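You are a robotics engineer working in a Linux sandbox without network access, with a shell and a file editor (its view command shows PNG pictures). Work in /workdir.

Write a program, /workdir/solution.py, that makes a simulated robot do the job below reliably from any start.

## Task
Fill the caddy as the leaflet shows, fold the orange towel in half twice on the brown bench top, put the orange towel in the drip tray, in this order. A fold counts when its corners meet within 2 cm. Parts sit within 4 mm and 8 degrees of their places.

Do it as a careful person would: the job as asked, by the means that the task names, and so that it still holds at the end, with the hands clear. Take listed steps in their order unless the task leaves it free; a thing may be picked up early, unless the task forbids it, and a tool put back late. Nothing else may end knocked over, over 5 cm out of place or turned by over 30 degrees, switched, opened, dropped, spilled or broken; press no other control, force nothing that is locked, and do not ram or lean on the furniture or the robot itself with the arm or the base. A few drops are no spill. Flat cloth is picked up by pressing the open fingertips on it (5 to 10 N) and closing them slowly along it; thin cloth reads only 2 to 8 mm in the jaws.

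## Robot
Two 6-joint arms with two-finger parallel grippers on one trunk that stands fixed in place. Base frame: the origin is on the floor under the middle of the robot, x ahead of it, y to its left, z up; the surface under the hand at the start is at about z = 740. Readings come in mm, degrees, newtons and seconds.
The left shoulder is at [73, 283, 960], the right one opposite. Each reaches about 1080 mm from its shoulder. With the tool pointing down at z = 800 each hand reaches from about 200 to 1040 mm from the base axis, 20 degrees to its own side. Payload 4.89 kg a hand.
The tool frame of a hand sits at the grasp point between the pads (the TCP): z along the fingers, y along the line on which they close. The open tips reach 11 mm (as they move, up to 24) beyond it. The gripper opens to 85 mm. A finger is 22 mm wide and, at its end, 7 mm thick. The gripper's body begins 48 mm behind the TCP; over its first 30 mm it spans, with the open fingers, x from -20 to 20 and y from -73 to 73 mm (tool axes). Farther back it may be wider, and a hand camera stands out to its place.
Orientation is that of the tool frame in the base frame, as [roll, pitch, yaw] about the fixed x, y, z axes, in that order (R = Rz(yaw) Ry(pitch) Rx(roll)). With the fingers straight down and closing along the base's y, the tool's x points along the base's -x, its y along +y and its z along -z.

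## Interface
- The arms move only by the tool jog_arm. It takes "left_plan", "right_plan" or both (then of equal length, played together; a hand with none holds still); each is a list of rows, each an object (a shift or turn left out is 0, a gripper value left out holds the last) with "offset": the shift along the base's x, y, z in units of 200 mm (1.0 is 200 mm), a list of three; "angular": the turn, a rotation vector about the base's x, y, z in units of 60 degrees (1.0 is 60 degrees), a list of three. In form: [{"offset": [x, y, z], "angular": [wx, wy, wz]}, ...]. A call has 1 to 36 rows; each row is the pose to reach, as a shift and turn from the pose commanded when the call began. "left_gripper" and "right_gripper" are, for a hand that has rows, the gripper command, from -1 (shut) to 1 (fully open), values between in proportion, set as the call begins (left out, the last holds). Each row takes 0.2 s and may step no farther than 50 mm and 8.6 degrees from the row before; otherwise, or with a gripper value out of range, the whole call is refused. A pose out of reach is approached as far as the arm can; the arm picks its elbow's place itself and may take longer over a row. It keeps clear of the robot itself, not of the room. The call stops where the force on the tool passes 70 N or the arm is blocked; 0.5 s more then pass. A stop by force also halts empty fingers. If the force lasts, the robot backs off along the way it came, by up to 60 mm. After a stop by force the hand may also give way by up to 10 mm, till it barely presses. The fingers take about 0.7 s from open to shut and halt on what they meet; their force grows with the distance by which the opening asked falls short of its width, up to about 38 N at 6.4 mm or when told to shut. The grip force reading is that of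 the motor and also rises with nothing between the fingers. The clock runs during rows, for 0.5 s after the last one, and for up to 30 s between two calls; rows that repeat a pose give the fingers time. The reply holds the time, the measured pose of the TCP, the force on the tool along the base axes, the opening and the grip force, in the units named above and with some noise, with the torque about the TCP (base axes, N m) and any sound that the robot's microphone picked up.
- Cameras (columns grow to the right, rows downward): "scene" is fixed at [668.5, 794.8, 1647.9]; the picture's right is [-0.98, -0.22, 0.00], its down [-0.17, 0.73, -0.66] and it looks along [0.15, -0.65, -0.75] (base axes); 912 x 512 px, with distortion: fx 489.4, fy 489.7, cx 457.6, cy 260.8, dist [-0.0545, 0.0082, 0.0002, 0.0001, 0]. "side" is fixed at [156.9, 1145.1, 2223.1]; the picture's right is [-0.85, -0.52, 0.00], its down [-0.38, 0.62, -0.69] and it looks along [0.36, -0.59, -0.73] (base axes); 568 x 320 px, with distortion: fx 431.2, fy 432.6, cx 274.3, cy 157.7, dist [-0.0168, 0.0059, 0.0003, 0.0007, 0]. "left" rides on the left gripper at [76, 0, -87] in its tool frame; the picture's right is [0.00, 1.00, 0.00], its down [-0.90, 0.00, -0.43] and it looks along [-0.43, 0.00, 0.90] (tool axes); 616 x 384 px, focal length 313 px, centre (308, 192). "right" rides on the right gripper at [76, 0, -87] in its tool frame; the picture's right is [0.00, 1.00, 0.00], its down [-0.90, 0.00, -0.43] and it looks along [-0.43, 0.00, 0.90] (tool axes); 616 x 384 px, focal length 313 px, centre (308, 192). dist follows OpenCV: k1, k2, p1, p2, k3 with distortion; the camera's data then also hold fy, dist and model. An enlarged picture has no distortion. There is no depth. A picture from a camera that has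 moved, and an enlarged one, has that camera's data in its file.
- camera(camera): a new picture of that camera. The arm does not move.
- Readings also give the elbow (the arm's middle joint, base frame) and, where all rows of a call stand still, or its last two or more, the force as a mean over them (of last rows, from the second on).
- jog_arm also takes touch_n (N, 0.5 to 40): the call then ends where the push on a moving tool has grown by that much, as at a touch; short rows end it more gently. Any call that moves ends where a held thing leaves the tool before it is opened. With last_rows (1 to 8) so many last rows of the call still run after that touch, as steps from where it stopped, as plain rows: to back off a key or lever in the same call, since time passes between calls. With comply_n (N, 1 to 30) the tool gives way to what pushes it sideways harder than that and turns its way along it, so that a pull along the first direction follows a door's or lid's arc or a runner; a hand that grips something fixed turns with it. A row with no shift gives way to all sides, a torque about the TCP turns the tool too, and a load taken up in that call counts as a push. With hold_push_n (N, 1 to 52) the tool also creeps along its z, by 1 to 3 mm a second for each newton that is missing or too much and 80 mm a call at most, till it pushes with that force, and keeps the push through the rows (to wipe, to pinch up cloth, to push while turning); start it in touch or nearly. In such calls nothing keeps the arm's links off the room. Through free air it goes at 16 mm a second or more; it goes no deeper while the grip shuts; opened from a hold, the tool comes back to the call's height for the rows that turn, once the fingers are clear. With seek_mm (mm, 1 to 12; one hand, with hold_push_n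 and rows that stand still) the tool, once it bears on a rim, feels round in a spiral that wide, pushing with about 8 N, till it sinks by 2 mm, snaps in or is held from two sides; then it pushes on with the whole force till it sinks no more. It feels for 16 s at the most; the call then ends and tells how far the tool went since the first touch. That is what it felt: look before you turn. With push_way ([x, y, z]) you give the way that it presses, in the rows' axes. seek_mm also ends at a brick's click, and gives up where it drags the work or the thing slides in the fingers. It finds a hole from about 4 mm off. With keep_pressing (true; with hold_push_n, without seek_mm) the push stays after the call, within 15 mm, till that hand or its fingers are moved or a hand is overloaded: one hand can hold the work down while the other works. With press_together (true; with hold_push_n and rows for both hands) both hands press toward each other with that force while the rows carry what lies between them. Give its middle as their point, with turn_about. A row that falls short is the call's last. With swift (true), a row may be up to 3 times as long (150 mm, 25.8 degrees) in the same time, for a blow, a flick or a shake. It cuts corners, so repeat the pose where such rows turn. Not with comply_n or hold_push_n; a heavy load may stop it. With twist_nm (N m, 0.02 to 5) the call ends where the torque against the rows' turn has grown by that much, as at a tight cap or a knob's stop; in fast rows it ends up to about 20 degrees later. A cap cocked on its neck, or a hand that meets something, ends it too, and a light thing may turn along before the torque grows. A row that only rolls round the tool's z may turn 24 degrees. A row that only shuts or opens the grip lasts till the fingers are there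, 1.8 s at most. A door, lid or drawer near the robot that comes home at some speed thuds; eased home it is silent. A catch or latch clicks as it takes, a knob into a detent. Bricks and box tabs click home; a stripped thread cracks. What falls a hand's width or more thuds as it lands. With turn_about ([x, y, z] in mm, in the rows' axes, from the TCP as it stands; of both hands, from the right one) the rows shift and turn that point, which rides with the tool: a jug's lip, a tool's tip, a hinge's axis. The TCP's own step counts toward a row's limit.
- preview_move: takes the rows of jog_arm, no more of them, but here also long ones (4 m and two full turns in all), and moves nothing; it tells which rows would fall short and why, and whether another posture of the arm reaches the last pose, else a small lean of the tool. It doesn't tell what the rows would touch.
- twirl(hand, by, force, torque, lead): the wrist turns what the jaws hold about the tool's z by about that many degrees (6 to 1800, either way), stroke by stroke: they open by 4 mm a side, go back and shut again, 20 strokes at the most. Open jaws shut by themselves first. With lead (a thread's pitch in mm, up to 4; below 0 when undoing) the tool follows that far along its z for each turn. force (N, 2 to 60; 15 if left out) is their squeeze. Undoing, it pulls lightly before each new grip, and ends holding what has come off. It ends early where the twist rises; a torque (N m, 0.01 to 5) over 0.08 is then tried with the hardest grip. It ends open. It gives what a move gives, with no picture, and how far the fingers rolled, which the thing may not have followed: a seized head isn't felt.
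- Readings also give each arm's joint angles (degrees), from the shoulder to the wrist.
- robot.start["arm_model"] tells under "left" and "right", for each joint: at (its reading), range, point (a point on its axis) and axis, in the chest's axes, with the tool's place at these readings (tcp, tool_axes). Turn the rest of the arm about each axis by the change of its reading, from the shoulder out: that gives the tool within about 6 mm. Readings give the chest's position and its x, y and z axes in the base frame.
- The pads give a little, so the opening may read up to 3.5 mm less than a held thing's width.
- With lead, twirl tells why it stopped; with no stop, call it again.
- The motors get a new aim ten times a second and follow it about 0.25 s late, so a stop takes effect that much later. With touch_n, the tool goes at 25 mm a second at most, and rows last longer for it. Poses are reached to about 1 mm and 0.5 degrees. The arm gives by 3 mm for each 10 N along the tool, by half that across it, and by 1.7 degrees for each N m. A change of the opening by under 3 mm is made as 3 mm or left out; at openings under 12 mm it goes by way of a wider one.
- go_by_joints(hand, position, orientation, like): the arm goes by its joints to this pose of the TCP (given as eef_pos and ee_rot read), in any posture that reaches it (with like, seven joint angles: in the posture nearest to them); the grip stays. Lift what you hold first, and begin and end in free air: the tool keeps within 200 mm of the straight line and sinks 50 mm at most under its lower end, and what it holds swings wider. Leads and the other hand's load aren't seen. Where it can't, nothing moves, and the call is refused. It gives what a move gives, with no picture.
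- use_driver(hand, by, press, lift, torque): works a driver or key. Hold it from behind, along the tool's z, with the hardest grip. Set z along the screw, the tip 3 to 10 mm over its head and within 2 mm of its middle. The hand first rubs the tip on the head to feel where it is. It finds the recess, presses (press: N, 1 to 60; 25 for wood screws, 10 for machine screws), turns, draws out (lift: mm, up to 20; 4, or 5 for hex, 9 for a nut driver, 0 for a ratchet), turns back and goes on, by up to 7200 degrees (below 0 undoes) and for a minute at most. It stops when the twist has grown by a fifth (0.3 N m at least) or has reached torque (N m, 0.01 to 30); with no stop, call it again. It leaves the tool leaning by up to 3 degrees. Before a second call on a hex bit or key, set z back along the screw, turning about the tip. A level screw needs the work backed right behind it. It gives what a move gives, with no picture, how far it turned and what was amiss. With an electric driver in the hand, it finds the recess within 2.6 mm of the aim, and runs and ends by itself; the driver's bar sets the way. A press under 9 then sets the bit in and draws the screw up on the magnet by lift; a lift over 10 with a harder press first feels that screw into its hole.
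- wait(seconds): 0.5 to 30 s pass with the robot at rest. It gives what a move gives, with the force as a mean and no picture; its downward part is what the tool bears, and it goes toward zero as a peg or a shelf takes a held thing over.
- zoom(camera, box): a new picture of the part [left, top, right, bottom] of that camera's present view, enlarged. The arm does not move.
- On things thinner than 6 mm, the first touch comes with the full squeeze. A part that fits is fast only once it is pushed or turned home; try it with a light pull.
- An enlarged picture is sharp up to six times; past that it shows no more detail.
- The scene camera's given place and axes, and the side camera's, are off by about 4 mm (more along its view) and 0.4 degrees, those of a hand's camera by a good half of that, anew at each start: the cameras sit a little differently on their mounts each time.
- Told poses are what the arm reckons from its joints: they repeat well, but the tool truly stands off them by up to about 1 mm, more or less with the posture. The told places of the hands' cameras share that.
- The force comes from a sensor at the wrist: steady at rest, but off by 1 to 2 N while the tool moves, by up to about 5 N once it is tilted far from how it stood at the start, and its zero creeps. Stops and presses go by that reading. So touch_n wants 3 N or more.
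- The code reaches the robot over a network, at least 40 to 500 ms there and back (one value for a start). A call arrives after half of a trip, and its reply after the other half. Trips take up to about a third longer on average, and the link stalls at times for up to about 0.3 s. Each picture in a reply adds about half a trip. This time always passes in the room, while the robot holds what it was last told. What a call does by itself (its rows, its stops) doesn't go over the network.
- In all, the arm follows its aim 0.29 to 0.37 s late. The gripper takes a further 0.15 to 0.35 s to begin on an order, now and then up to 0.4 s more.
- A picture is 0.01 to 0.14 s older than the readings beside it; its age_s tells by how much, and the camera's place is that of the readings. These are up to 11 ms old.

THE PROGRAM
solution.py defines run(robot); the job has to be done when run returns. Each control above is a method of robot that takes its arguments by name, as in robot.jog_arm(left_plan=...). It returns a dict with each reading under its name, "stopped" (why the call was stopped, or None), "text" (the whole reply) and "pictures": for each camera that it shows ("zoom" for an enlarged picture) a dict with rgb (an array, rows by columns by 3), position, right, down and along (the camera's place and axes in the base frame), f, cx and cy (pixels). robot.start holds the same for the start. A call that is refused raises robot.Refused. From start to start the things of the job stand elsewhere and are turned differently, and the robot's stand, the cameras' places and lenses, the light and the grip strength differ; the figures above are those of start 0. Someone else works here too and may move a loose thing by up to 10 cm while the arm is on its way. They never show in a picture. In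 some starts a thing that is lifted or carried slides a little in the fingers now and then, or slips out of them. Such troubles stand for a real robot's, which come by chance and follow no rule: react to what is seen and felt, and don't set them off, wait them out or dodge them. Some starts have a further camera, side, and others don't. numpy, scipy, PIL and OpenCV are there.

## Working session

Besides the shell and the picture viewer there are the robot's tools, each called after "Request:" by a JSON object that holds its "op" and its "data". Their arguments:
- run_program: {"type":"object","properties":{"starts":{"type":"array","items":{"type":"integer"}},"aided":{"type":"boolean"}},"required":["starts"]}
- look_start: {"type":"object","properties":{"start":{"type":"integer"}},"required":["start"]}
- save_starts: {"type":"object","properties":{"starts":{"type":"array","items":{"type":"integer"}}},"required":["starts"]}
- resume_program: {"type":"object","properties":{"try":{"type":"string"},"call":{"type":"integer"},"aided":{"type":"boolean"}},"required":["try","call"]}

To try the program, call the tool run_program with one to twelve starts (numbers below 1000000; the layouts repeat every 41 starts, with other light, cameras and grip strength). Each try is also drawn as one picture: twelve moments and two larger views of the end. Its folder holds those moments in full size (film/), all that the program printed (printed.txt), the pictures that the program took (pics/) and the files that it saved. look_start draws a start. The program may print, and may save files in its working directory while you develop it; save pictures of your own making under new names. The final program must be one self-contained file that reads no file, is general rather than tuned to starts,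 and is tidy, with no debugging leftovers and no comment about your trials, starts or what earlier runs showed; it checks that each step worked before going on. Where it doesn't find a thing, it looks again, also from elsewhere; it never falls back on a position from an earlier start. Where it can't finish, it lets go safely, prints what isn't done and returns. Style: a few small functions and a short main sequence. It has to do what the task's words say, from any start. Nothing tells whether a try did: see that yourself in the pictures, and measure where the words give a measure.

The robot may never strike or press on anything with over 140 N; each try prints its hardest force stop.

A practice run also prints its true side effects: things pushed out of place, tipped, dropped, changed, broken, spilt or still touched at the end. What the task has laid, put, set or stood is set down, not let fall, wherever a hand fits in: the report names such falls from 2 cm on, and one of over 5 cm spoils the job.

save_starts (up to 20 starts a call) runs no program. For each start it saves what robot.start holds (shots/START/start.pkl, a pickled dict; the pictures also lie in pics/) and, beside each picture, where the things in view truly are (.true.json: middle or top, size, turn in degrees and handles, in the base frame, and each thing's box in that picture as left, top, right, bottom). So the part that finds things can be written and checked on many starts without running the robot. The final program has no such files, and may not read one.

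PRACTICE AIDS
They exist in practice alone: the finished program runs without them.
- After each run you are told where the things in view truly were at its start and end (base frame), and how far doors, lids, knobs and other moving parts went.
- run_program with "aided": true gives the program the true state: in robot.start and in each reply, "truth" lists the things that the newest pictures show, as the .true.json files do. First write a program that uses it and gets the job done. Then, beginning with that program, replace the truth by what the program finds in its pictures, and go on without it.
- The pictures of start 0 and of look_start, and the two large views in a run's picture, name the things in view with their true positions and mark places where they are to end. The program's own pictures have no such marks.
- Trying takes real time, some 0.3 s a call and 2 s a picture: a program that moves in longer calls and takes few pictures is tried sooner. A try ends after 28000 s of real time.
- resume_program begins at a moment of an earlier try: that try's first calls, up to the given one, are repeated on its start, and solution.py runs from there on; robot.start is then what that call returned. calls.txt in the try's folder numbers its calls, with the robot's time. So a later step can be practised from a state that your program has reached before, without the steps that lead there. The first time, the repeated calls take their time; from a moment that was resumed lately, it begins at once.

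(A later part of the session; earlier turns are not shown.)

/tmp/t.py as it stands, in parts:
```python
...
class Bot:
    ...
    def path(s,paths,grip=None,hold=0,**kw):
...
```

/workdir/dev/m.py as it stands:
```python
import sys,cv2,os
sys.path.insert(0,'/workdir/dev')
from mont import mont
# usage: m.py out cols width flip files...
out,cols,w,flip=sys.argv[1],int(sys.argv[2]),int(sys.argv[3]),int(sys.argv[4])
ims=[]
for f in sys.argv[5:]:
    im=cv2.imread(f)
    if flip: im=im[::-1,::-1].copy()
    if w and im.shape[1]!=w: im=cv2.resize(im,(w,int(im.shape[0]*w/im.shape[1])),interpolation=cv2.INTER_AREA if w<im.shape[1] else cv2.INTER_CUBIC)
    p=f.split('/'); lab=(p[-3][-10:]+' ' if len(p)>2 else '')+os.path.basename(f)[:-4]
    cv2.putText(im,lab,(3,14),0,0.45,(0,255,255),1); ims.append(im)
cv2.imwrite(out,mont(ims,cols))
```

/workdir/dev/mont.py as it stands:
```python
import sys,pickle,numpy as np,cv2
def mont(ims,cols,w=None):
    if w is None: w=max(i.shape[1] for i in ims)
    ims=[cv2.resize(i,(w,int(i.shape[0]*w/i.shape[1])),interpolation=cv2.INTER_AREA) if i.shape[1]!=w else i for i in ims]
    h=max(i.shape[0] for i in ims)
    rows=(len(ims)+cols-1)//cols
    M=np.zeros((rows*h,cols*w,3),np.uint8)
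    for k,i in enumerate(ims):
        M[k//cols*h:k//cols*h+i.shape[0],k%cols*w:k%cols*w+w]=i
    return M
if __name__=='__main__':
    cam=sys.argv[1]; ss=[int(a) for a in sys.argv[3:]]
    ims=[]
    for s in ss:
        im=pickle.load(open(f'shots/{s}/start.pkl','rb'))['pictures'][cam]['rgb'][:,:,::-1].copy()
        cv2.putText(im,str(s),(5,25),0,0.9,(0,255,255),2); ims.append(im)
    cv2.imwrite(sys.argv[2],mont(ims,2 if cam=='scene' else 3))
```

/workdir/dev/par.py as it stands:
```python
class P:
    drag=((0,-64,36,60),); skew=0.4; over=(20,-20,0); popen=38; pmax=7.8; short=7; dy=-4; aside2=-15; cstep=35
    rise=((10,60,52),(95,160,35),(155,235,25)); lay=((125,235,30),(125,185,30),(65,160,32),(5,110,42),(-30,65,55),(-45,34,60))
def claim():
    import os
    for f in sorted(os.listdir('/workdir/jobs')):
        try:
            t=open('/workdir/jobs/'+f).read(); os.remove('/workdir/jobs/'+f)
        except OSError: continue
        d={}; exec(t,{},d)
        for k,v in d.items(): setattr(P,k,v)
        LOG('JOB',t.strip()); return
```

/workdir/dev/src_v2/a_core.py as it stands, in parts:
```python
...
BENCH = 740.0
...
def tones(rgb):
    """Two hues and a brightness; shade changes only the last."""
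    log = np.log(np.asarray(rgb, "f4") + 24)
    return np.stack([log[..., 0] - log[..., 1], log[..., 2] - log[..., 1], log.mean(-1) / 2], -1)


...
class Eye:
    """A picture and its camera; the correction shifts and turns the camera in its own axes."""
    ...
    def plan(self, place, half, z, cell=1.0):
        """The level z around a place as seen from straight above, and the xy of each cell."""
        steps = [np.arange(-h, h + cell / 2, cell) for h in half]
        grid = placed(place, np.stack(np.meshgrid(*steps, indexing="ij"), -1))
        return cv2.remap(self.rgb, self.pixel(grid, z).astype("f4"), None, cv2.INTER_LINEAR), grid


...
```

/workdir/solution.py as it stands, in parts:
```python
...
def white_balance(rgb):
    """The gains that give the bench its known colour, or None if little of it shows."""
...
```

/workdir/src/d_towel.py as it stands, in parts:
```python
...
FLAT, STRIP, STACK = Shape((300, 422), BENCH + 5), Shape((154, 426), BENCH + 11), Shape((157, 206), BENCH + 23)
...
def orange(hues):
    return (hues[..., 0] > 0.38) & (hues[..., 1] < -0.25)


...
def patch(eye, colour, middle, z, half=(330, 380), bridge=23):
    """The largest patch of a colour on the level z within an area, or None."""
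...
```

Request:
{"op": "run_program", "data": {"starts": [287,289,291,293,295,298,301,304,311,314]}}

```text
start 287: the program ran to its end; ended at 583 s after 251 calls; force stops 0; side effects: none; picture: runs/119_start287/film.png
truly, at the start (base frame, mm): mains filter middle [948.0, 212.0, 767.0], turned -92.0 degrees; grease tub middle [856.0, 494.0, 759.0], turned -75.0 degrees; blanking cap middle [892.0, 255.0, 750.0], turned -63.0 degrees; door catch middle [957.0, 272.0, 754.0], turned -80.0 degrees; sealed bearing middle [873.0, 339.0, 747.0], turned -87.0 degrees; thermostat middle [926.0, 515.0, 755.0], turned -87.0 degrees; tape reel middle [983.0, 448.0, 748.0], turned -86.0 degrees; motor brush middle [933.0, 344.0, 754.0], turned -79.0 degrees; orange towel middle [805.0, -15.0, 744.0], its own corners [[671.0, -225.0, 743.0], [944.0, -225.0, 743.0], [953.0, 192.0, 743.0], [657.0, 194.0, 744.0]], 99% lying open; brown bench top top [960.0, 0.0, 740.0], turned -90.0 degrees; drip top [861.0, -369.0, 744.0], turned -89.0 degrees; drip tray middle [861.0, -369.0, 752.0], turned -89.0 degrees
truly, at the end (base frame, mm): mains filter middle [757.0, 467.0, 777.0], turned -88.0 degrees; grease tub middle [758.0, 403.0, 768.0], turned -88.0 degrees; blanking cap middle [757.0, 336.0, 760.0], turned -63.0 degrees; door catch middle [757.0, 272.0, 764.0], turned -90.0 degrees; sealed bearing middle [680.0, 467.0, 757.0], turned -88.0 degrees; thermostat middle [680.0, 403.0, 765.0], turned -87.0 degrees; tape reel middle [679.0, 337.0, 758.0], turned -86.0 degrees; motor brush middle [680.0, 273.0, 764.0], turned -90.0 degrees; orange towel middle [875.0, -378.0, 756.0], its own corners [[778.0, -449.0, 747.0], [773.0, -448.0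, 753.0], [772.0, -444.0, 759.0], [783.0, -449.0, 765.0]], 26% lying open; brown bench top top [960.0, 0.0, 740.0], turned -90.0 degrees; drip top [861.0, -369.0, 744.0], turned -89.0 degrees; drip tray middle [861.0, -369.0, 752.0], turned -89.0 degrees; spares caddy middle [710.0, 370.0, 748.0], turned -90.0 degrees
The caddy is filled and the folded towel lies in the tray.

start 289: the program ran to its end; ended at 645 s after 249 calls; force stops 0; side effects: none; picture: runs/119_start289/film.png
truly, at the start (base frame, mm): mains filter middle [871.0, 218.0, 767.0], turned -57.0 degrees; grease tub middle [856.0, 482.0, 759.0], turned -77.0 degrees; blanking cap middle [942.0, 262.0, 750.0], turned -57.0 degrees; door catch middle [1003.0, 261.0, 754.0], turned -66.0 degrees; sealed bearing middle [852.0, 337.0, 747.0], turned -75.0 degrees; thermostat middle [1011.0, 439.0, 755.0], turned -83.0 degrees; tape reel middle [931.0, 340.0, 748.0], turned -81.0 degrees; motor brush middle [896.0, 409.0, 754.0], turned -99.0 degrees; orange towel middle [805.0, -15.0, 744.0], its own corners [[671.0, -225.0, 743.0], [944.0, -225.0, 743.0], [953.0, 192.0, 743.0], [657.0, 194.0, 744.0]], 99% lying open; brown bench top top [960.0, 0.0, 740.0], turned -90.0 degrees; drip top [850.0, -425.0, 744.0], turned -69.0 degrees; spares caddy middle [710.0, 370.0, 748.0], turned -90.0 degrees
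truly, at the end (base frame, mm): mains filter middle [757.0, 467.0, 777.0], turned -91.0 degrees; grease tub middle [757.0, 402.0, 768.0], turned -90.0 degrees; blanking cap middle [758.0, 337.0, 760.0], turned -56.0 degrees; door catch middle [757.0, 271.0, 764.0], turned -90.0 degrees; sealed bearing middle [681.0, 467.0, 757.0], turned -75.0 degrees; thermostat middle [680.0, 402.0, 765.0], turned -88.0 degrees; tape reel middle [680.0, 336.0, 758.0], turned -81.0 degrees; motor brush middle [679.0, 273.0, 764.0], turned -90.0 degrees; orange towel middle [669.0, -64.0, 753.0], its own corners [[576.0, -133.0, 743.0], [573.0, -131.0, 748.0], [564.0, -128.0, 754.0], [567.0, -134.0, 760.0]], 27% lying open; brown bench top top [960.0, 0.0, 740.0], turned -90.0 degrees; drip top [850.0, -425.0, 744.0], turned -69.0 degrees; drip tray middle [850.0, -425.0, 752.0], turned -69.0 degrees; spares caddy middle [710.0, 370.0, 748.0], turned -90.0 degrees
Not done: putting the towel in the drip tray and what follows (the towel could not be slid to the bench's edge)

start 291: the program ran to its end; ended at 651 s after 261 calls; force stops 0; side effects: none; picture: runs/119_start291/film.png
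truly, at the start (base frame, mm): mains filter middle [936.0, 238.0, 767.0], turned -91.0 degrees; grease tub middle [864.0, 482.0, 759.0], turned -101.0 degrees; blanking cap middle [866.0, 253.0, 750.0], turned -61.0 degrees; door catch middle [966.0, 295.0, 754.0], turned -83.0 degrees; sealed bearing middle [841.0, 338.0, 747.0], turned -80.0 degrees; thermostat middle [924.0, 496.0, 755.0], turned -91.0 degrees; tape reel middle [945.0, 386.0, 748.0], turned -63.0 degrees; motor brush middle [873.0, 420.0, 754.0], turned -85.0 degrees; orange towel middle [805.0, -15.0, 744.0], its own corners [[671.0, -225.0, 743.0], [944.0, -225.0, 743.0], [953.0, 192.0, 743.0], [657.0, 194.0, 744.0]], 99% lying open; brown bench top top [960.0, 0.0, 740.0], turned -90.0 degrees; drip top [890.0, -401.0, 744.0], turned -64.0 degrees; spares caddy middle [710.0, 370.0, 748.0], turned -90.0 degrees
truly, at the end (base frame, mm): mains filter middle [759.0, 467.0, 777.0], turned -90.0 degrees; grease tub middle [757.0, 403.0, 768.0], turned -91.0 degrees; blanking cap middle [758.0, 337.0, 760.0], turned -59.0 degrees; door catch middle [758.0, 273.0, 764.0], turned -90.0 degrees; sealed bearing middle [681.0, 467.0, 757.0], turned -79.0 degrees; thermostat middle [680.0, 402.0, 765.0], turned -90.0 degrees; tape reel middle [679.0, 338.0, 758.0], turned -62.0 degrees; motor brush middle [680.0, 273.0, 764.0], turned -91.0 degrees; orange towel middle [899.0, -403.0, 756.0], its own corners [[833.0, -503.0, 747.0], [833.0, -508.0, 753.0], [836.0, -508.0, 759.0], [848.0, -506.0, 766.0]], 26% lying open; brown bench top top [960.0, 0.0, 740.0], turned -90.0 degrees; drip top [890.0, -401.0, 744.0], turned -64.0 degrees; spares caddy middle [710.0, 370.0, 748.0], turned -90.0 degrees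; drip tray middle [890.0, -401.0, 752.0], turned -64.0 degrees
The caddy is filled and the folded towel lies in the tray.

start 293: the program ran to its end; ended at 857 s after 403 calls; force stops 0; side effects: none; picture: runs/119_start293/film.png
truly, at the start (base frame, mm): mains filter middle [953.0, 240.0, 767.0], turned -86.0 degrees; grease tub middle [858.0, 524.0, 759.0], turned -100.0 degrees; blanking cap middle [855.0, 265.0, 750.0], turned -56.0 degrees; door catch middle [961.0, 319.0, 754.0], turned -106.0 degrees; sealed bearing middle [844.0, 357.0, 747.0], turned -83.0 degrees; thermostat middle [937.0, 534.0, 755.0], turned -95.0 degrees; tape reel middle [919.0, 437.0, 748.0], turned -85.0 degrees; motor brush middle [897.0, 368.0, 754.0], turned -87.0 degrees; orange towel middle [805.0, -15.0, 744.0], its own corners [[671.0, -225.0, 743.0], [944.0, -225.0, 743.0], [953.0, 192.0, 743.0], [657.0, 194.0, 744.0]], 99% lying open; brown bench top top [960.0, 0.0, 740.0], turned -90.0 degrees; drip top [768.0, -381.0, 744.0], turned -96.0 degrees; spares caddy middle [710.0, 370.0, 748.0], turned -90.0 degrees; drip tray middle [768.0, -381.0, 752.0], turned -96.0 degrees
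truly, at the end (base frame, mm): mains filter middle [758.0, 468.0, 777.0], turned -90.0 degrees; grease tub middle [757.0, 403.0, 768.0], turned -89.0 degrees; blanking cap middle [757.0, 338.0, 760.0], turned -56.0 degrees; door catch middle [757.0, 273.0, 764.0], turned -90.0 degrees; sealed bearing middle [681.0, 467.0, 757.0], turned -90.0 degrees; thermostat middle [679.0, 403.0, 765.0], turned -90.0 degrees; tape reel middle [680.0, 338.0, 758.0], turned -91.0 degrees; motor brush middle [681.0, 273.0, 764.0], turned -90.0 degrees; orange towel middle [782.0, -385.0, 756.0], its own corners [[677.0, -444.0, 747.0], [673.0, -442.0, 752.0], [672.0, -438.0, 759.0], [682.0, -446.0, 765.0]], 26% lying open; brown bench top top [960.0, 0.0, 740.0], turned -90.0 degrees; drip top [768.0, -381.0, 744.0], turned -96.0 degrees; drip tray middle [768.0, -381.0, 752.0], turned -96.0 degrees; spares caddy middle [710.0, 370.0, 748.0], turned -90.0 degrees; leaflet middle [1103.0, 301.0, 873.0], turned -93.0 degrees
The caddy is filled and the folded towel lies in the tray.

start 295: the program ran to its end; ended at 559 s after 244 calls; force stops 0; side effects: none; picture: runs/119_start295/film.png
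truly, at the start (base frame, mm): mains filter middle [976.0, 219.0, 767.0], turned -106.0 degrees; grease tub middle [868.0, 522.0, 759.0], turned -56.0 degrees; blanking cap middle [878.0, 275.0, 750.0], turned -87.0 degrees; door catch middle [932.0, 298.0, 754.0], turned -79.0 degrees; sealed bearing middle [854.0, 355.0, 747.0], turned -85.0 degrees; thermostat middle [1024.0, 514.0, 755.0], turned -110.0 degrees; tape reel middle [934.0, 428.0, 748.0], turned -99.0 degrees; motor brush middle [852.0, 450.0, 754.0], turned -103.0 degrees; orange towel middle [805.0, -15.0, 744.0], its own corners [[671.0, -225.0, 743.0], [944.0, -225.0, 743.0], [953.0, 192.0, 743.0], [657.0, 194.0, 744.0]], 99% lying open; brown bench top top [960.0, 0.0, 740.0], turned -90.0 degrees; drip top [796.0, -415.0, 744.0], turned -97.0 degrees; spares caddy middle [710.0, 370.0, 748.0], turned -90.0 degrees; drip tray middle [796.0, -415.0, 752.0], turned -97.0 degrees
truly, at the end (base frame, mm): mains filter middle [757.0, 468.0, 777.0], turned -91.0 degrees; grease tub middle [758.0, 403.0, 768.0], turned -91.0 degrees; blanking cap middle [757.0, 338.0, 760.0], turned -87.0 degrees; door catch middle [758.0, 272.0, 764.0], turned -90.0 degrees; sealed bearing middle [680.0, 468.0, 757.0], turned -85.0 degrees; thermostat middle [680.0, 403.0, 765.0], turned -91.0 degrees; tape reel middle [680.0, 338.0, 758.0], turned -100.0 degrees; motor brush middle [679.0, 273.0, 764.0], turned -90.0 degrees; orange towel middle [810.0, -425.0, 756.0], its own corners [[705.0, -479.0, 747.0], [701.0, -479.0, 753.0], [701.0, -479.0, 759.0], [709.0, -484.0, 765.0]], 26% lying open; brown bench top top [960.0, 0.0, 740.0], turned -90.0 degrees; drip top [796.0, -415.0, 744.0], turned -97.0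 degrees; drip tray middle [796.0, -415.0, 752.0], turned -97.0 degrees; spares caddy middle [710.0, 370.0, 748.0], turned -90.0 degrees; leaflet middle [1134.0, 189.0, 873.0], turned -99.0 degrees
The caddy is filled and the folded towel lies in the tray.

start 298: the program ran to its end; ended at 991 s after 361 calls; force stops 0; side effects: none; picture: runs/119_start298/film.png
truly, at the start (base frame, mm): mains filter middle [926.0, 250.0, 767.0], turned -71.0 degrees; grease tub middle [873.0, 541.0, 759.0], turned -91.0 degrees; blanking cap middle [852.0, 268.0, 750.0], turned -107.0 degrees; door catch middle [996.0, 236.0, 754.0], turned -105.0 degrees; sealed bearing middle [837.0, 348.0, 747.0], turned -96.0 degrees; thermostat middle [930.0, 487.0, 755.0], turned -86.0 degrees; tape reel middle [984.0, 371.0, 748.0], turned -74.0 degrees; motor brush middle [873.0, 468.0, 754.0], turned -57.0 degrees; orange towel middle [805.0, -15.0, 744.0], its own corners [[671.0, -225.0, 743.0], [944.0, -225.0, 743.0], [953.0, 192.0, 743.0], [657.0, 194.0, 744.0]], 99% lying open; brown bench top top [960.0, 0.0, 740.0], turned -90.0 degrees; drip top [857.0, -420.0, 744.0], turned -76.0 degrees; spares caddy middle [710.0, 370.0, 748.0], turned -90.0 degrees
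truly, at the end (base frame, mm): mains filter middle [759.0, 468.0, 777.0], turned -90.0 degrees; grease tub middle [758.0, 402.0, 768.0], turned -89.0 degrees; blanking cap middle [757.0, 338.0, 760.0], turned -106.0 degrees; door catch middle [758.0, 273.0, 764.0], turned -90.0 degrees; sealed bearing middle [681.0, 468.0, 757.0], turned -95.0 degrees; thermostat middle [680.0, 403.0, 765.0], turned -89.0 degrees; tape reel middle [680.0, 338.0, 758.0], turned -74.0 degrees; motor brush middle [681.0, 272.0, 764.0], turned -91.0 degrees; orange towel middle [869.0, -424.0, 755.0], its own corners [[788.0, -510.0, 747.0], [784.0, -514.0, 753.0], [783.0, -512.0, 759.0], [794.0, -513.0, 766.0]], 27% lying open; brown bench top top [960.0, 0.0, 740.0], turned -90.0 degrees; drip top [857.0, -420.0, 744.0], turned -76.0 degrees; drip tray middle [857.0, -420.0, 752.0], turned -76.0 degrees; spares caddy middle [710.0, 370.0, 748.0], turned -90.0 degrees
Not done: the motor brush is not seen to sit in its pocket

start 301: the program ran to its end; ended at 684 s after 284 calls; force stops 0; side effects: none; picture: runs/119_start301/film.png
truly, at the start (base frame, mm): mains filter middle [890.0, 215.0, 767.0], turned -82.0 degrees; grease tub middle [844.0, 528.0, 759.0], turned -60.0 degrees; blanking cap middle [839.0, 258.0, 750.0], turned -81.0 degrees; door catch middle [953.0, 302.0, 754.0], turned -105.0 degrees; sealed bearing middle [858.0, 339.0, 747.0], turned -76.0 degrees; thermostat middle [952.0, 507.0, 755.0], turned -103.0 degrees; tape reel middle [953.0, 375.0, 748.0], turned -84.0 degrees; motor brush middle [866.0, 419.0, 754.0], turned -95.0 degrees; orange towel middle [805.0, -15.0, 744.0], its own corners [[671.0, -225.0, 743.0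], [944.0, -225.0, 743.0], [953.0, 192.0, 743.0], [657.0, 194.0, 744.0]], 99% lying open; brown bench top top [960.0, 0.0, 740.0], turned -90.0 degrees; drip top [767.0, -427.0, 744.0], turned -96.0 degrees; spares caddy middle [710.0, 370.0, 748.0], turned -90.0 degrees
truly, at the end (base frame, mm): mains filter middle [758.0, 468.0, 777.0], turned -91.0 degrees; grease tub middle [757.0, 402.0, 768.0], turned -90.0 degrees; blanking cap middle [757.0, 337.0, 760.0], turned -81.0 degrees; door catch middle [758.0, 271.0, 764.0], turned -90.0 degrees; sealed bearing middle [682.0, 467.0, 757.0], turned -76.0 degrees; thermostat middle [679.0, 403.0, 765.0], turned -89.0 degrees; tape reel middle [679.0, 338.0, 758.0], turned -84.0 degrees; motor brush middle [679.0, 273.0, 764.0], turned -90.0 degrees; orange towel middle [780.0, -439.0, 756.0], its own corners [[676.0, -499.0, 747.0], [669.0, -494.0, 752.0], [668.0, -492.0, 759.0], [681.0, -501.0, 765.0]], 27% lying open; brown bench top top [960.0, 0.0, 740.0], turned -90.0 degrees; drip top [767.0, -427.0, 744.0], turned -96.0 degrees; drip tray middle [767.0, -427.0, 752.0], turned -96.0 degrees; spares caddy middle [710.0, 370.0, 748.0], turned -90.0 degrees
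The caddy is filled and the folded towel lies in the tray.

start 304: the program ran to its end; ended at 574 s after 268 calls; force stops 0; side effects: none; picture: runs/119_start304/film.png
truly, at the start (base frame, mm): mains filter middle [932.0, 265.0, 767.0], turned -84.0 degrees; grease tub middle [851.0, 493.0, 759.0], turned -88.0 degrees; blanking cap middle [912.0, 220.0, 750.0], turned -85.0 degrees; door catch middle [933.0, 329.0, 754.0], turned -82.0 degrees; sealed bearing middle [864.0, 337.0, 747.0], turned -74.0 degrees; thermostat middle [935.0, 511.0, 755.0], turned -74.0 degrees; tape reel middle [966.0, 438.0, 748.0], turned -88.0 degrees; motor brush middle [851.0, 422.0, 754.0], turned -77.0 degrees; orange towel middle [805.0, -15.0, 744.0], its own corners [[671.0, -225.0, 743.0], [944.0, -225.0, 743.0], [953.0, 192.0, 743.0], [657.0, 194.0, 744.0]], 99% lying open; brown bench top top [960.0, 0.0, 740.0], turned -90.0 degrees; drip top [878.0, -381.0, 744.0], turned -102.0 degrees; spares caddy middle [710.0, 370.0, 748.0], turned -90.0 degrees
truly, at the end (base frame, mm): mains filter middle [759.0, 468.0, 777.0], turned -91.0 degrees; grease tub middle [758.0, 403.0, 768.0], turned -90.0 degrees; blanking cap middle [758.0, 338.0, 760.0], turned -85.0 degrees; door catch middle [759.0, 272.0, 764.0], turned -90.0 degrees; sealed bearing middle [680.0, 469.0, 757.0], turned -74.0 degrees; thermostat middle [680.0, 402.0, 765.0], turned -89.0 degrees; tape reel middle [679.0, 338.0, 758.0], turned -89.0 degrees; motor brush middle [681.0, 273.0, 764.0], turned -90.0 degrees; orange towel middle [887.0, -388.0, 756.0], its own corners [[777.0, -434.0, 747.0], [771.0, -429.0, 752.0], [772.0, -426.0, 758.0], [781.0, -435.0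, 765.0]], 26% lying open; brown bench top top [960.0, 0.0, 740.0], turned -90.0 degrees; drip top [878.0, -381.0, 744.0], turned -102.0 degrees; spares caddy middle [710.0, 370.0, 748.0], turned -90.0 degrees; drip tray middle [878.0, -381.0, 752.0], turned -102.0 degrees
The caddy is filled and the folded towel lies in the tray.

start 311: the program ran to its end; ended at 817 s after 410 calls; force stops 0; side effects: none; picture: runs/119_start311/film.png
truly, at the start (base frame, mm): mains filter middle [961.0, 246.0, 767.0], turned -66.0 degrees; grease tub middle [862.0, 505.0, 759.0], turned -100.0 degrees; blanking cap middle [849.0, 258.0, 750.0], turned -113.0 degrees; door catch middle [911.0, 252.0, 754.0], turned -101.0 degrees; sealed bearing middle [838.0, 347.0, 747.0], turned -86.0 degrees; thermostat middle [940.0, 506.0, 755.0], turned -90.0 degrees; tape reel middle [927.0, 335.0, 748.0], turned -116.0 degrees; motor brush middle [831.0, 434.0, 754.0], turned -91.0 degrees; orange towel middle [805.0, -15.0, 744.0], its own corners [[671.0, -225.0, 743.0], [944.0, -225.0, 743.0], [953.0, 192.0, 743.0], [657.0, 194.0, 744.0]], 99% lying open; brown bench top top [960.0, 0.0, 740.0], turned -90.0 degrees; drip top [869.0, -403.0, 744.0], turned -106.0 degrees; spares caddy middle [710.0, 370.0, 748.0], turned -90.0 degrees; drip tray middle [869.0, -403.0, 752.0], turned -106.0 degrees
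truly, at the end (base frame, mm): mains filter middle [758.0, 468.0, 777.0], turned -90.0 degrees; grease tub middle [757.0, 403.0, 768.0], turned -89.0 degrees; blanking cap middle [757.0, 338.0, 760.0], turned -114.0 degrees; door catch middle [758.0, 273.0, 764.0], turned -90.0 degrees; sealed bearing middle [681.0, 468.0, 757.0], turned -89.0 degrees; thermostat middle [680.0, 403.0, 765.0], turned -90.0 degrees; tape reel middle [681.0, 337.0, 758.0], turned -120.0 degrees; motor brush middle [679.0, 273.0, 764.0], turned -90.0 degrees; orange towel middle [876.0, -410.0, 755.0], its own corners [[763.0, -449.0, 747.0], [759.0, -449.0, 753.0], [759.0, -443.0, 759.0], [768.0, -453.0, 766.0]], 26% lying open; brown bench top top [960.0, 0.0, 740.0], turned -90.0 degrees; drip top [869.0, -403.0, 744.0], turned -106.0 degrees; drip tray middle [869.0, -403.0, 752.0], turned -106.0 degrees; spares caddy middle [710.0, 370.0, 748.0], turned -90.0 degrees
The caddy is filled and the folded towel lies in the tray.

start 314: the program ran to its end; ended at 594 s after 241 calls; force stops 0; side effects: none; picture: runs/119_start314/film.png
truly, at the start (base frame, mm): mains filter middle [978.0, 281.0, 767.0], turned -62.0 degrees; grease tub middle [847.0, 518.0, 759.0], turned -82.0 degrees; blanking cap middle [885.0, 242.0, 750.0], turned -110.0 degrees; door catch middle [920.0, 320.0, 754.0], turned -89.0 degrees; sealed bearing middle [841.0, 341.0, 747.0], turned -106.0 degrees; thermostat middle [948.0, 525.0, 755.0], turned -100.0 degrees; tape reel middle [914.0, 400.0, 748.0], turned -89.0 degrees; motor brush middle [844.0, 427.0, 754.0], turned -75.0 degrees; orange towel middle [805.0, -15.0, 744.0], its own corners [[671.0, -225.0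, 743.0], [944.0, -225.0, 743.0], [953.0, 192.0, 743.0], [657.0, 194.0, 744.0]], 99% lying open; brown bench top top [960.0, 0.0, 740.0], turned -90.0 degrees; drip top [896.0, -377.0, 744.0], turned -96.0 degrees
truly, at the end (base frame, mm): mains filter middle [758.0, 468.0, 777.0], turned -90.0 degrees; grease tub middle [759.0, 403.0, 768.0], turned -91.0 degrees; blanking cap middle [757.0, 338.0, 760.0], turned -109.0 degrees; door catch middle [757.0, 272.0, 764.0], turned -90.0 degrees; sealed bearing middle [680.0, 469.0, 757.0], turned -106.0 degrees; thermostat middle [680.0, 403.0, 765.0], turned -90.0 degrees; tape reel middle [680.0, 338.0, 758.0], turned -89.0 degrees; motor brush middle [680.0, 273.0, 764.0], turned -90.0 degrees; orange towel middle [906.0, -385.0, 756.0], its own corners [[802.0, -444.0, 747.0], [799.0, -444.0, 753.0], [799.0, -440.0, 759.0], [806.0, -445.0, 766.0]], 26% lying open; brown bench top top [960.0, 0.0, 740.0], turned -90.0 degrees; drip top [896.0, -377.0, 744.0], turned -96.0 degrees; spares caddy middle [710.0, 370.0, 748.0], turned -90.0 degrees; drip tray middle [896.0, -377.0, 752.0], turned -96.0 degrees
The caddy is filled and the folded towel lies in the tray.
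```

```bash
cd /workdir; ls runs/119_start289/pics | grep png | tail -12; tail -50 runs/119_start289/calls.txt | tr '\n' ';'; python3 dev/m.py v/a.png 3 520 0 $(ls runs/119_start289/pics/*.png | tail -6)
```

```text
209_zoom.png
222_zoom.png
233_zoom.png
235_zoom.png
244_zoom.png
251_zoom.png
254_right.png
257_zoom.png
259_zoom.png
268_zoom.png
278_zoom.png
288_zoom.png
200 538.1 s jog_arm;201 540.6 s jog_arm;202 543.1 s jog_arm;203 548.6 s jog_arm;204 552.1 s jog_arm;205 557.0 s jog_arm;206 558.4 s jog_arm;207 558.8 s zoom;208 563.6 s jog_arm;209 565.7 s jog_arm;210 567.5 s jog_arm;211 569.6 s jog_arm;212 573.1 s jog_arm;213 575.6 s jog_arm;214 576.0 s zoom;215 579.0 s jog_arm;216 579.4 s camera;217 582.0 s jog_arm;218 583.5 s jog_arm;219 583.9 s zoom;220 586.9 s jog_arm;221 587.3 s zoom;222 590.8 s jog_arm;223 592.3 s jog_arm;224 594.0 s jog_arm;225 596.7 s jog_arm;226 599.0 s jog_arm;227 601.1 s jog_arm;228 604.1 s jog_arm;229 605.6 s jog_arm;230 606.1 s zoom;231 610.3 s jog_arm;232 611.8 s jog_arm;233 614.4 s jog_arm;234 617.1 s jog_arm;235 618.6 s jog_arm;236 620.7 s jog_arm;237 623.8 s jog_arm;238 625.3 s jog_arm;239 625.7 s zoom;240 629.2 s jog_arm;241 630.7 s jog_arm;242 632.4 s jog_arm;243 635.1 s jog_arm;244 636.3 s jog_arm;245 638.4 s jog_arm;246 641.6 s jog_arm;247 643.1 s jog_arm;248 643.5 s zoom;249 645.1 s jog_arm;
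```

View /workdir/v/a.png

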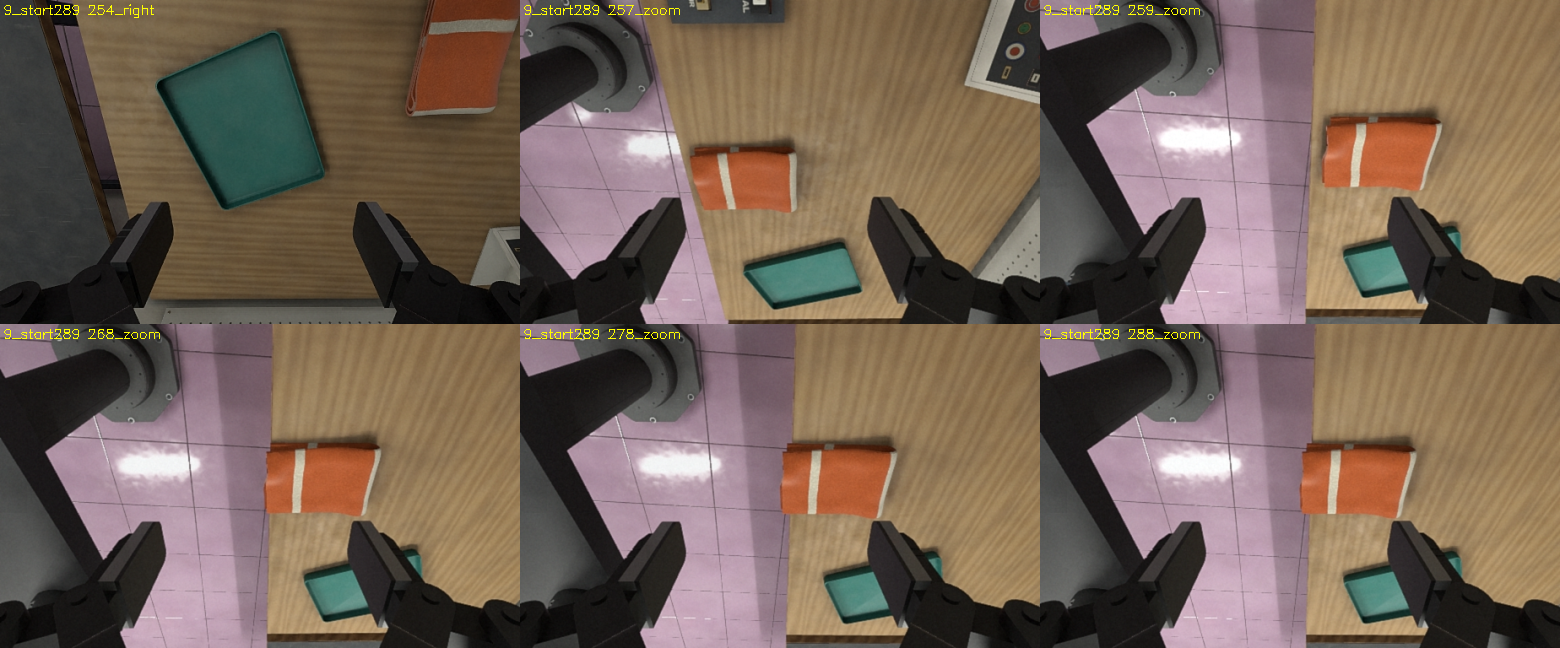

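```bash
cd /workdir && cat runs/119_start289/pics/288_zoom.json; ls dev; cat > dev/off.py <<'F'
import json,sys,numpy as np,cv2,importlib.util
spec=importlib.util.spec_from_file_location('s','/workdir/solution.py'); S=importlib.util.module_from_spec(spec); spec.loader.exec_module(S)
def load(path,gains=None):
    j=json.load(open(path.replace('.png','.json'))); rgb=cv2.imread(path)[...,::-1].copy()
    g=S.white_balance(rgb)
    if g is None: g=np.ones(3) if gains is None else gains
    p={k:np.array(j[k]) if isinstance(j[k],list) else j[k] for k in j}; p['rgb']=np.ascontiguousarray(rgb*g,'f4'); p['g']=g
    return p
F
```

```text
{"position": [561.6, 234.5, 1176.6], "right": [1.0, 0.0041, -0.0057], "down": [0.0067, -0.8146, 0.58], "along": [-0.0022, -0.58, -0.8146], "f": 313.4, "cx": 308.0, "cy": 192.0, "age_s": 0.099}b.sh
base.py
calib0.py
clog.py
cloth0.py
col.py
collect.py
e2.py
e3.py
e4.py
final.sh
fit0.py
grip0.py
hook.py
hook_v1.py
kin.py
l.sh
lib.py
m.py
mont.py
opt.py
pair.py
par.py
pics.py
q.sh
show.sh
solution_caddy_only.py
src_v1
src_v2
summ.py
sz.py
t2.py
t_end.py
t_low.py
t_rank.py
t_rank2.py
t_reg.py
t_search.py
t_survey.py
t_tray.py
tc.py
td.py
te.py
tn.py
truthcut.txt
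ts.py
tst.sh
x1.py
x2.py
x3.py
x4.py
x5.py
x6.py
x7.py
x8.py
x9.py
```

```bash
cd /workdir && cat dev/t_end.py; cat dev/lib.py | head -40; python3 -c "
import cv2;print(cv2.imread('runs/119_start289/pics/288_zoom.png').shape)"; cat runs/119_start289/pics/278_zoom.json
```

```text
import sys,re
exec(open('/workdir/dev/lib.py').read()); exec(open('/workdir/dev/par.py').read()); exec(open('/workdir/src/d_towel.py').read())
def rimof(eye,colour,middle,z,half):
    view, grid = eye.plan((*middle, 0), half, z)
    mask = colour(tones(cv2.GaussianBlur(view, (0, 0), 1))).astype("u1")
    mask = cv2.morphologyEx(mask, cv2.MORPH_CLOSE, np.ones((23, 23)))
    c=max(cv2.findContours(mask, cv2.RETR_EXTERNAL, cv2.CHAIN_APPROX_NONE)[0],key=cv2.contourArea)
    return grid[c[:,0,1],c[:,0,0]]
for N in sys.argv[1:]:
  for d in sorted(glob.glob(f'/workdir/runs/{N}_*')):
    L=open(d+'/log.txt').read().split('\n')
    corr=np.array([float(x) for x in re.findall(r'-?\d+\.?\d*',[l for l in L if l.startswith('calibrate')][0])])
    Z=sorted(glob.glob(d+'/pics/*_zoom.png')); k=-1; out=[]; shape=STRIP
    for i,l in enumerate(L):
        if 'TRUE' in l and i+1<len(L) and not L[i+1].startswith('tray'): k+=1; T=np.array([float(x) for x in re.findall(r'-?\d+',l[l.index('[['):l.index(']]')])]).reshape(4,3)
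        if l.startswith('@fold2'): shape=STACK
        if l.startswith(('end','lower')):
            low=l.startswith('lower'); eye=Eye(load(Z[k]),corr); mid=(563,-60); half=(193 if low else 330,250)
            t=patch(eye,orange,mid,shape.top,half); own=local(t.place,rimof(eye,orange,mid,shape.top,half))
            a=local(t.place,t.corners[[0,3]])[:,0]; m=np.median(own[(abs(own[:,1])<30)&(own[:,0]<0),0])
            out.append('%s %.0f R%+.0f L%+.0f M%+.0f'%(l[0] if shape is STRIP else 'S',placed(t.place,(a.mean(),0))[0],a[0]-a.mean(),a[1]-a.mean(),m-a.mean())+(' T%+.0f'%(T[:2,0].mean()-t.corners[0][0]) if low else ''))
    print(d[-3:],' | '.join(out))
import glob,cv2,numpy as np,json,os
exec(open('/workdir/src/a_core.py').read()+open('/workdir/src/b_things.py').read()+open('/workdir/src/c_caddy.py').read())
def load(f):
    j=json.load(open(f[:-4]+'.json')); rgb=cv2.imread(f)[...,::-1].copy(); g=white_balance(rgb)
    return {**{k:np.array(v) if isinstance(v,list) else v for k,v in j.items()},'rgb':(rgb*(1 if g is None else g)).astype('f4')}
(384, 616, 3)
{"position": [561.1, 234.1, 1175.8], "right": [1.0, 0.0045, -0.0056], "down": [0.0068, -0.8149, 0.5796], "along": [-0.0019, -0.5796, -0.8149], "f": 313.4, "cx": 308.0, "cy": 192.0, "age_s": 0.077}
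```

```bash
cd /workdir && cat > dev/t1.py <<'F'
exec(open('/workdir/dev/lib.py').read()); exec(open('/workdir/src/d_towel.py').read())
np.set_printoptions(precision=1,suppress=True)
d='/workdir/runs/119_start289/pics/'
Z=sorted(glob.glob(d+'*_zoom.png'))
ims=[]
for f in Z[-18:]:
    eye=Eye(load(f))
    view, grid = eye.plan((600, 0, 0), (90, 150), BENCH)
    blueness = cv2.GaussianBlur(np.median(tones(view)[..., 1], axis=1), (1, 5), 0).ravel()
    e=grid[np.gradient(blueness).argmin(), 0, 0]
    t=patch(eye,orange,(563,-60),STACK.top,(330,250))
    print(f[-12:],eye.origin,'edge',e,None if t is None else (t.place,t.size,t.corners.ravel(),round(t.fill,2)), white_balance(cv2.imread(f)[...,::-1].copy()))
for f in Z[-4:]:
    eye=Eye(load(f)); view,grid=eye.plan((660,-60,0),(130,110),STACK.top,0.5)
    m=orange(tones(cv2.GaussianBlur(view,(0,0),2)))
    ims.append(np.vstack([view,np.dstack([m*255]*3)]))
cv2.imwrite('/workdir/v/a.png',np.hstack(ims).clip(0,255).astype('u1')[...,::-1])
F
python3 dev/t1.py
```

```text
169_zoom.png [680.6 198.  943.8] edge 510.0 None None
174_zoom.png [ 755.5  370.4 1156.3] edge 510.0 None [1.1 1.1 1.1]
176_zoom.png [625.6 390.4 940. ] edge 510.0 None None
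178_zoom.png [874.6 393.8 929.2] edge 510.0 None [1.1 1.1 1. ]
192_zoom.png [626.  390.5 940.1] edge 510.0 None None
197_zoom.png [ 779.1  293.8 1176.4] edge 584.0 (array([776., -17.,   0.]), array([234., 414.]), array([ 674., -198.,  893., -197.,  893.,  190.,  659.,  190.]), np.float64(0.91)) [1.  0.9 0.9]
199_zoom.png [ 779.5  294.9 1175.4] edge 584.0 (array([776. , -16.5,   0. ]), array([234., 413.]), array([ 674., -197.,  893., -195.,  893.,  190.,  659.,  190.]), np.float64(0.91)) [1.  1.  0.9]
209_zoom.png [ 779.   294.6 1175.3] edge 584.0 (array([766. ,  -4.5,   0. ]), array([254., 389.]), array([ 639., -196.,  893., -198.,  893.,  190.,  645.,  190.]), np.float64(0.97)) [1. 1. 1.]
222_zoom.png [ 778.7  294.6 1175.4] edge 585.0 (array([670.5,  -5.5,   0. ]), array([149., 391.]), array([ 602. , -199.5,  745. , -200. ,  744. ,  190. ,  599. ,  190. ]), np.float64(0.94)) [0.9 0.9 0.9]
233_zoom.png [ 780.2  293.4 1175.8] edge 561.0 (array([732. , -45.4,  -0.8]), array([323.6, 149. ]), array([ 571.8, -112.7,  890. , -117.3,  893.3,   26.6,  572.2,   30.3]), np.float64(0.96)) [1.  1.  0.9]
235_zoom.png [ 560.8  233.9 1175.5] edge 559.0 (array([725.9, -45.7,  -0.7]), array([335.5, 149.6]), array([ 559.7, -113.9,  873.7, -118.2,  893. ,   25.8,  560.1,   31.1]), np.float64(0.94)) [0.9 0.9 0.8]
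244_zoom.png [ 561.7  234.2 1175.7] edge 580.0 (array([755.1, -47.5,  -9.3]), array([307.5, 172.1]), array([ 610.7, -109.3,  891.7, -152.9,  895.2,    2.1,  614.9,   35.2]), np.float64(0.78)) [1.1 1.1 1.1]
251_zoom.png [ 779.7  294.2 1175.9] edge 585.0 (array([704.6, -47.8,  -1.1]), array([197.9, 171. ]), array([ 609.7, -125.6,  800.7, -134.1,  797.8,   35.6,  619.1,   36.3]), np.float64(0.9)) [1.  1.  0.9]
257_zoom.png [ 779.3  294.2 1176.3] edge 584.0 (array([704. , -47.9,  -1.1]), array([197.1, 170.9]), array([ 609.7, -125.6,  800.7, -134. ,  797.8,   35. ,  619.1,   36.3]), np.float64(0.9)) [1.  1.  0.9]
259_zoom.png [ 561.6  234.7 1175.8] edge 580.0 (array([704.5, -49.5,   0. ]), array([203., 167.]), array([ 606. , -125. ,  806. , -132. ,  799. ,   32.8,  611.5,   34. ]), np.float64(0.9)) [0.9 0.8 0.8]
268_zoom.png [ 561.7  234.5 1175.4] edge 580.0 (array([669.5, -54. ,   0. ]), array([199., 168.]), array([ 573. , -129.5,  769. , -137. ,  765. ,   28. ,  581. ,   30. ]), np.float64(0.91)) [0.9 0.9 0.9]
278_zoom.png [ 561.1  234.1 1175.8] edge 565.0 (array([661.2, -54.4,  -0.9]), array([198.1, 168.6]), array([ 563.7, -128.5,  758.8, -139. ,  756.4,   27.6,  569.5,   30.5]), np.float64(0.91)) [1.  0.9 0.9]
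288_zoom.png [ 561.6  234.5 1176.6] edge 566.0 (array([660.7, -54.4,  -0.9]), array([199.1, 168.6]), array([ 562.7, -128.5,  758.8, -139.2,  756.4,   27.6,  569.3,   30.5]), np.float64(0.91)) [0.9 0.9 0.8]
```

View /workdir/v/a.png

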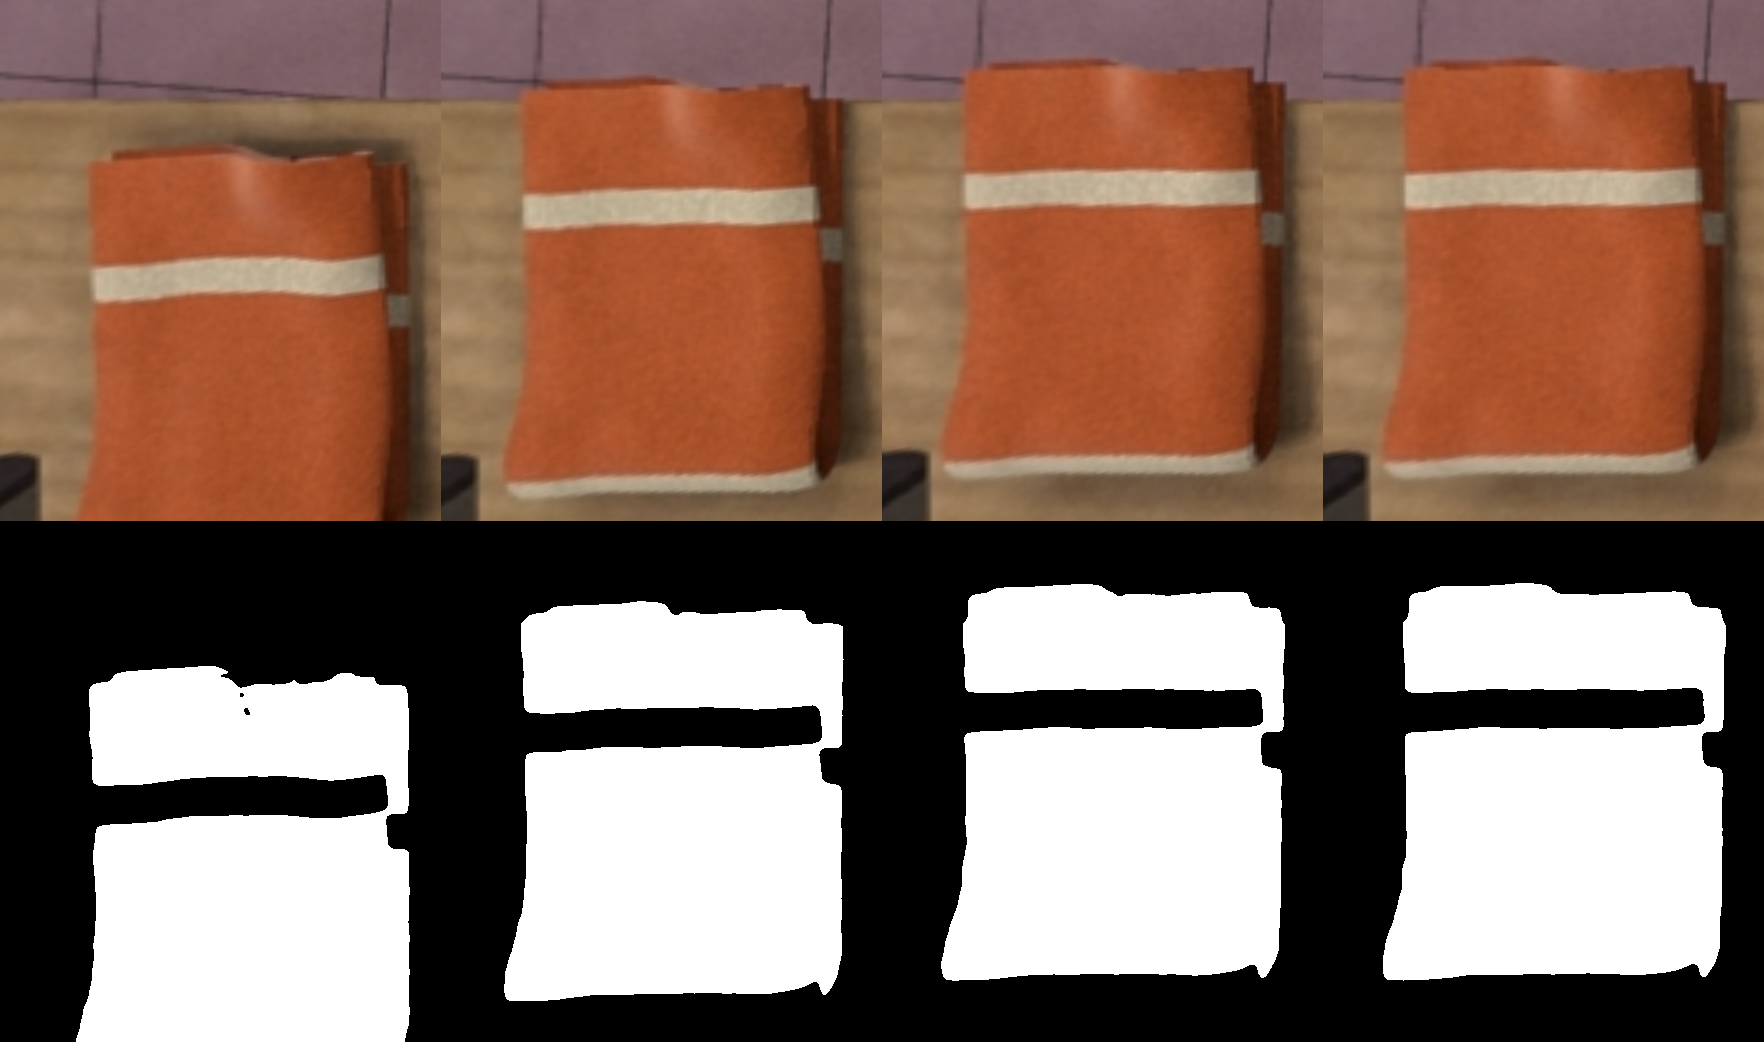

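```bash
cd /workdir && for d in runs/11[4-8]_*; do [ -f $d/log.txt ] && python3 - $d <<'F'
import sys,re
L=open(sys.argv[1]+'/log.txt').read().split('\n'); e=None; out=[]
for l in L:
    if l.startswith('edge'): e=float(l.split()[1])
    if l.startswith('@fold2'): out.append('|')
    if l.startswith('end'): v=[float(x) for x in re.findall(r'-?\d+\.?\d*',l)]; out.append('%+.0f,%+.0f,%+.1f'%(v[0]-e+23,v[1]+60,v[2]))
print(sys.argv[1][-3:],*out)
F
done
```

```text
139
135 +1,+5,-0.4 | +50,+1,+0.9 +3,-1,+1.3
139 +3,+4,-0.4 | +56,+4,+0.0 +2,+1,+0.0
149 +3,+0,-0.4 | +49,+1,+0.0 +3,+0,+0.0
152 +2,+2,+0.2 | +50,-1,+0.0 +3,+1,+0.0
166 +0,+0,+0.0 | +52,+7,-0.8 +3,-1,+0.8
173 +0,+2,-0.2 | +50,+0,+0.0 +3,+0,+0.0
175 +3,+8,-1.7 | +54,+4,+0.0 +3,-1,+0.7
177 +1,+6,-0.9 | +54,+6,+0.0 +3,+0,+0.0
135 +0,+4,-0.6 | +46,-2,+0.0 +4,+0,+0.0
139 +3,+3,-0.2 | +47,-4,+2.5 +2,-1,+0.7
149 +3,+3,-1.1 | +50,+7,+0.0 +1,+1,+0.4
164 +3,+6,-1.5 | +52,+2,+0.0 +2,+0,+0.0
167 -1,+0,-0.8 | +52,+0,+0.0 +4,+0,+0.0 +1,+0,+0.0
175 +2,+8,-2.1 | +48,+6,+0.0 +4,-1,+0.4
176 +3,+7,-0.6 | +47,+6,+0.0 +1,-2,+0.8
177 +5,+7,-1.5 +1,+1,-0.4 | +43,-7,+1.8 +3,+1,+0.0
135 -1,+2,+0.0 | +46,-6,+1.6 +3,+0,+0.0
139 +2,+3,-0.6 | +50,-5,+1.0 +3,-2,+0.0
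149 +2,+3,-0.8 | +54,+0,+0.3 +3,-2,+1.2
164 +3,+4,-1.4 | +55,+6,+0.0 +2,-2,+0.0
166 +1,+2,+0.0 | +47,-6,+0.0 +4,+1,+0.0 +2,+0,+0.0
167 +2,+1,-0.9 | +49,+0,+0.0 +4,-1,+0.0 +1,+0,+0.0
173 +1,+1,-0.4 | +51,+3,-0.5 +4,+2,-0.9
176 +3,+3,-0.4 | +52,+4,+0.0 +1,+2,+0.0
177 +3,+7,-1.9 | +47,-6,+1.8 +3,+1,+0.0
178 +2,+0,-0.4 | +49,+0,+0.0 +4,+0,+0.0 +1,+1,-0.4
179 +1,+2,-0.8 | +52,+10,-2.1 +3,+0,+0.0
180 +1,+3,-0.9 | +45,+0,+0.0 +3,-2,+0.0
181 +3,+4,-0.2 | +43,+4,+0.0 +1,+0,+0.6
182 +4,+4,-1.3 | +47,-7,+1.5 +3,+0,+0.0
183 +1,+1,-0.4 | +52,+12,-1.4 +4,+2,-0.5
184 -1,-1,-0.6 | +48,-2,+0.0 +5,+2,+0.0 +0,-7,+2.2
185 +1,+2,-0.8 | +49,-9,+2.1 +3,+0,+0.0
186 +3,+1,-0.8 | +44,-4,+0.0 +5,+1,+0.0 +1,+0,+0.0
187 +3,+2,-0.8 | +46,-4,+0.0 +3,+0,+0.0
188 +2,+5,-1.3 | +49,+1,+0.0 +3,-3,+1.1
189 -1,+1,-0.4 | +47,+4,-0.5 +3,+2,-0.8
```

```bash
cd /workdir && ls runs/119_start298/pics | grep png | sed -n '45,120p' | tr '\n' ' '
```

```text
162_zoom.png 164_zoom.png 175_zoom.png 178_left.png 180_zoom.png 182_zoom.png 184_zoom.png 196_left.png 198_zoom.png 200_zoom.png 203_zoom.png 205_zoom.png 207_zoom.png 210_zoom.png 212_zoom.png 214_left.png 216_zoom.png 219_zoom.png 221_zoom.png 223_zoom.png 226_zoom.png 228_zoom.png 230_zoom.png 232_left.png 235_zoom.png 237_zoom.png 239_zoom.png 241_zoom.png 244_zoom.png 246_zoom.png 248_zoom.png 250_left.png 253_zoom.png 255_zoom.png 257_zoom.png 259_zoom.png 262_zoom.png 264_zoom.png 266_zoom.png 268_left.png 270_zoom.png 273_zoom.png 275_zoom.png 277_zoom.png 279_zoom.png 282_zoom.png 284_zoom.png 286_left.png 288_zoom.png 290_zoom.png 292_zoom.png 295_zoom.png 297_zoom.png 299_zoom.png 301_zoom.png 304_left.png 307_zoom.png 309_zoom.png 311_zoom.png 321_zoom.png 325_zoom.png 327_zoom.png 337_zoom.png 350_zoom.png 360_zoom.png 362_zoom.png 371_zoom.png 378_zoom.png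 380_right.png 383_zoom.png 385_zoom.png 395_zoom.png 401_zoom.png 409_right.png 
```

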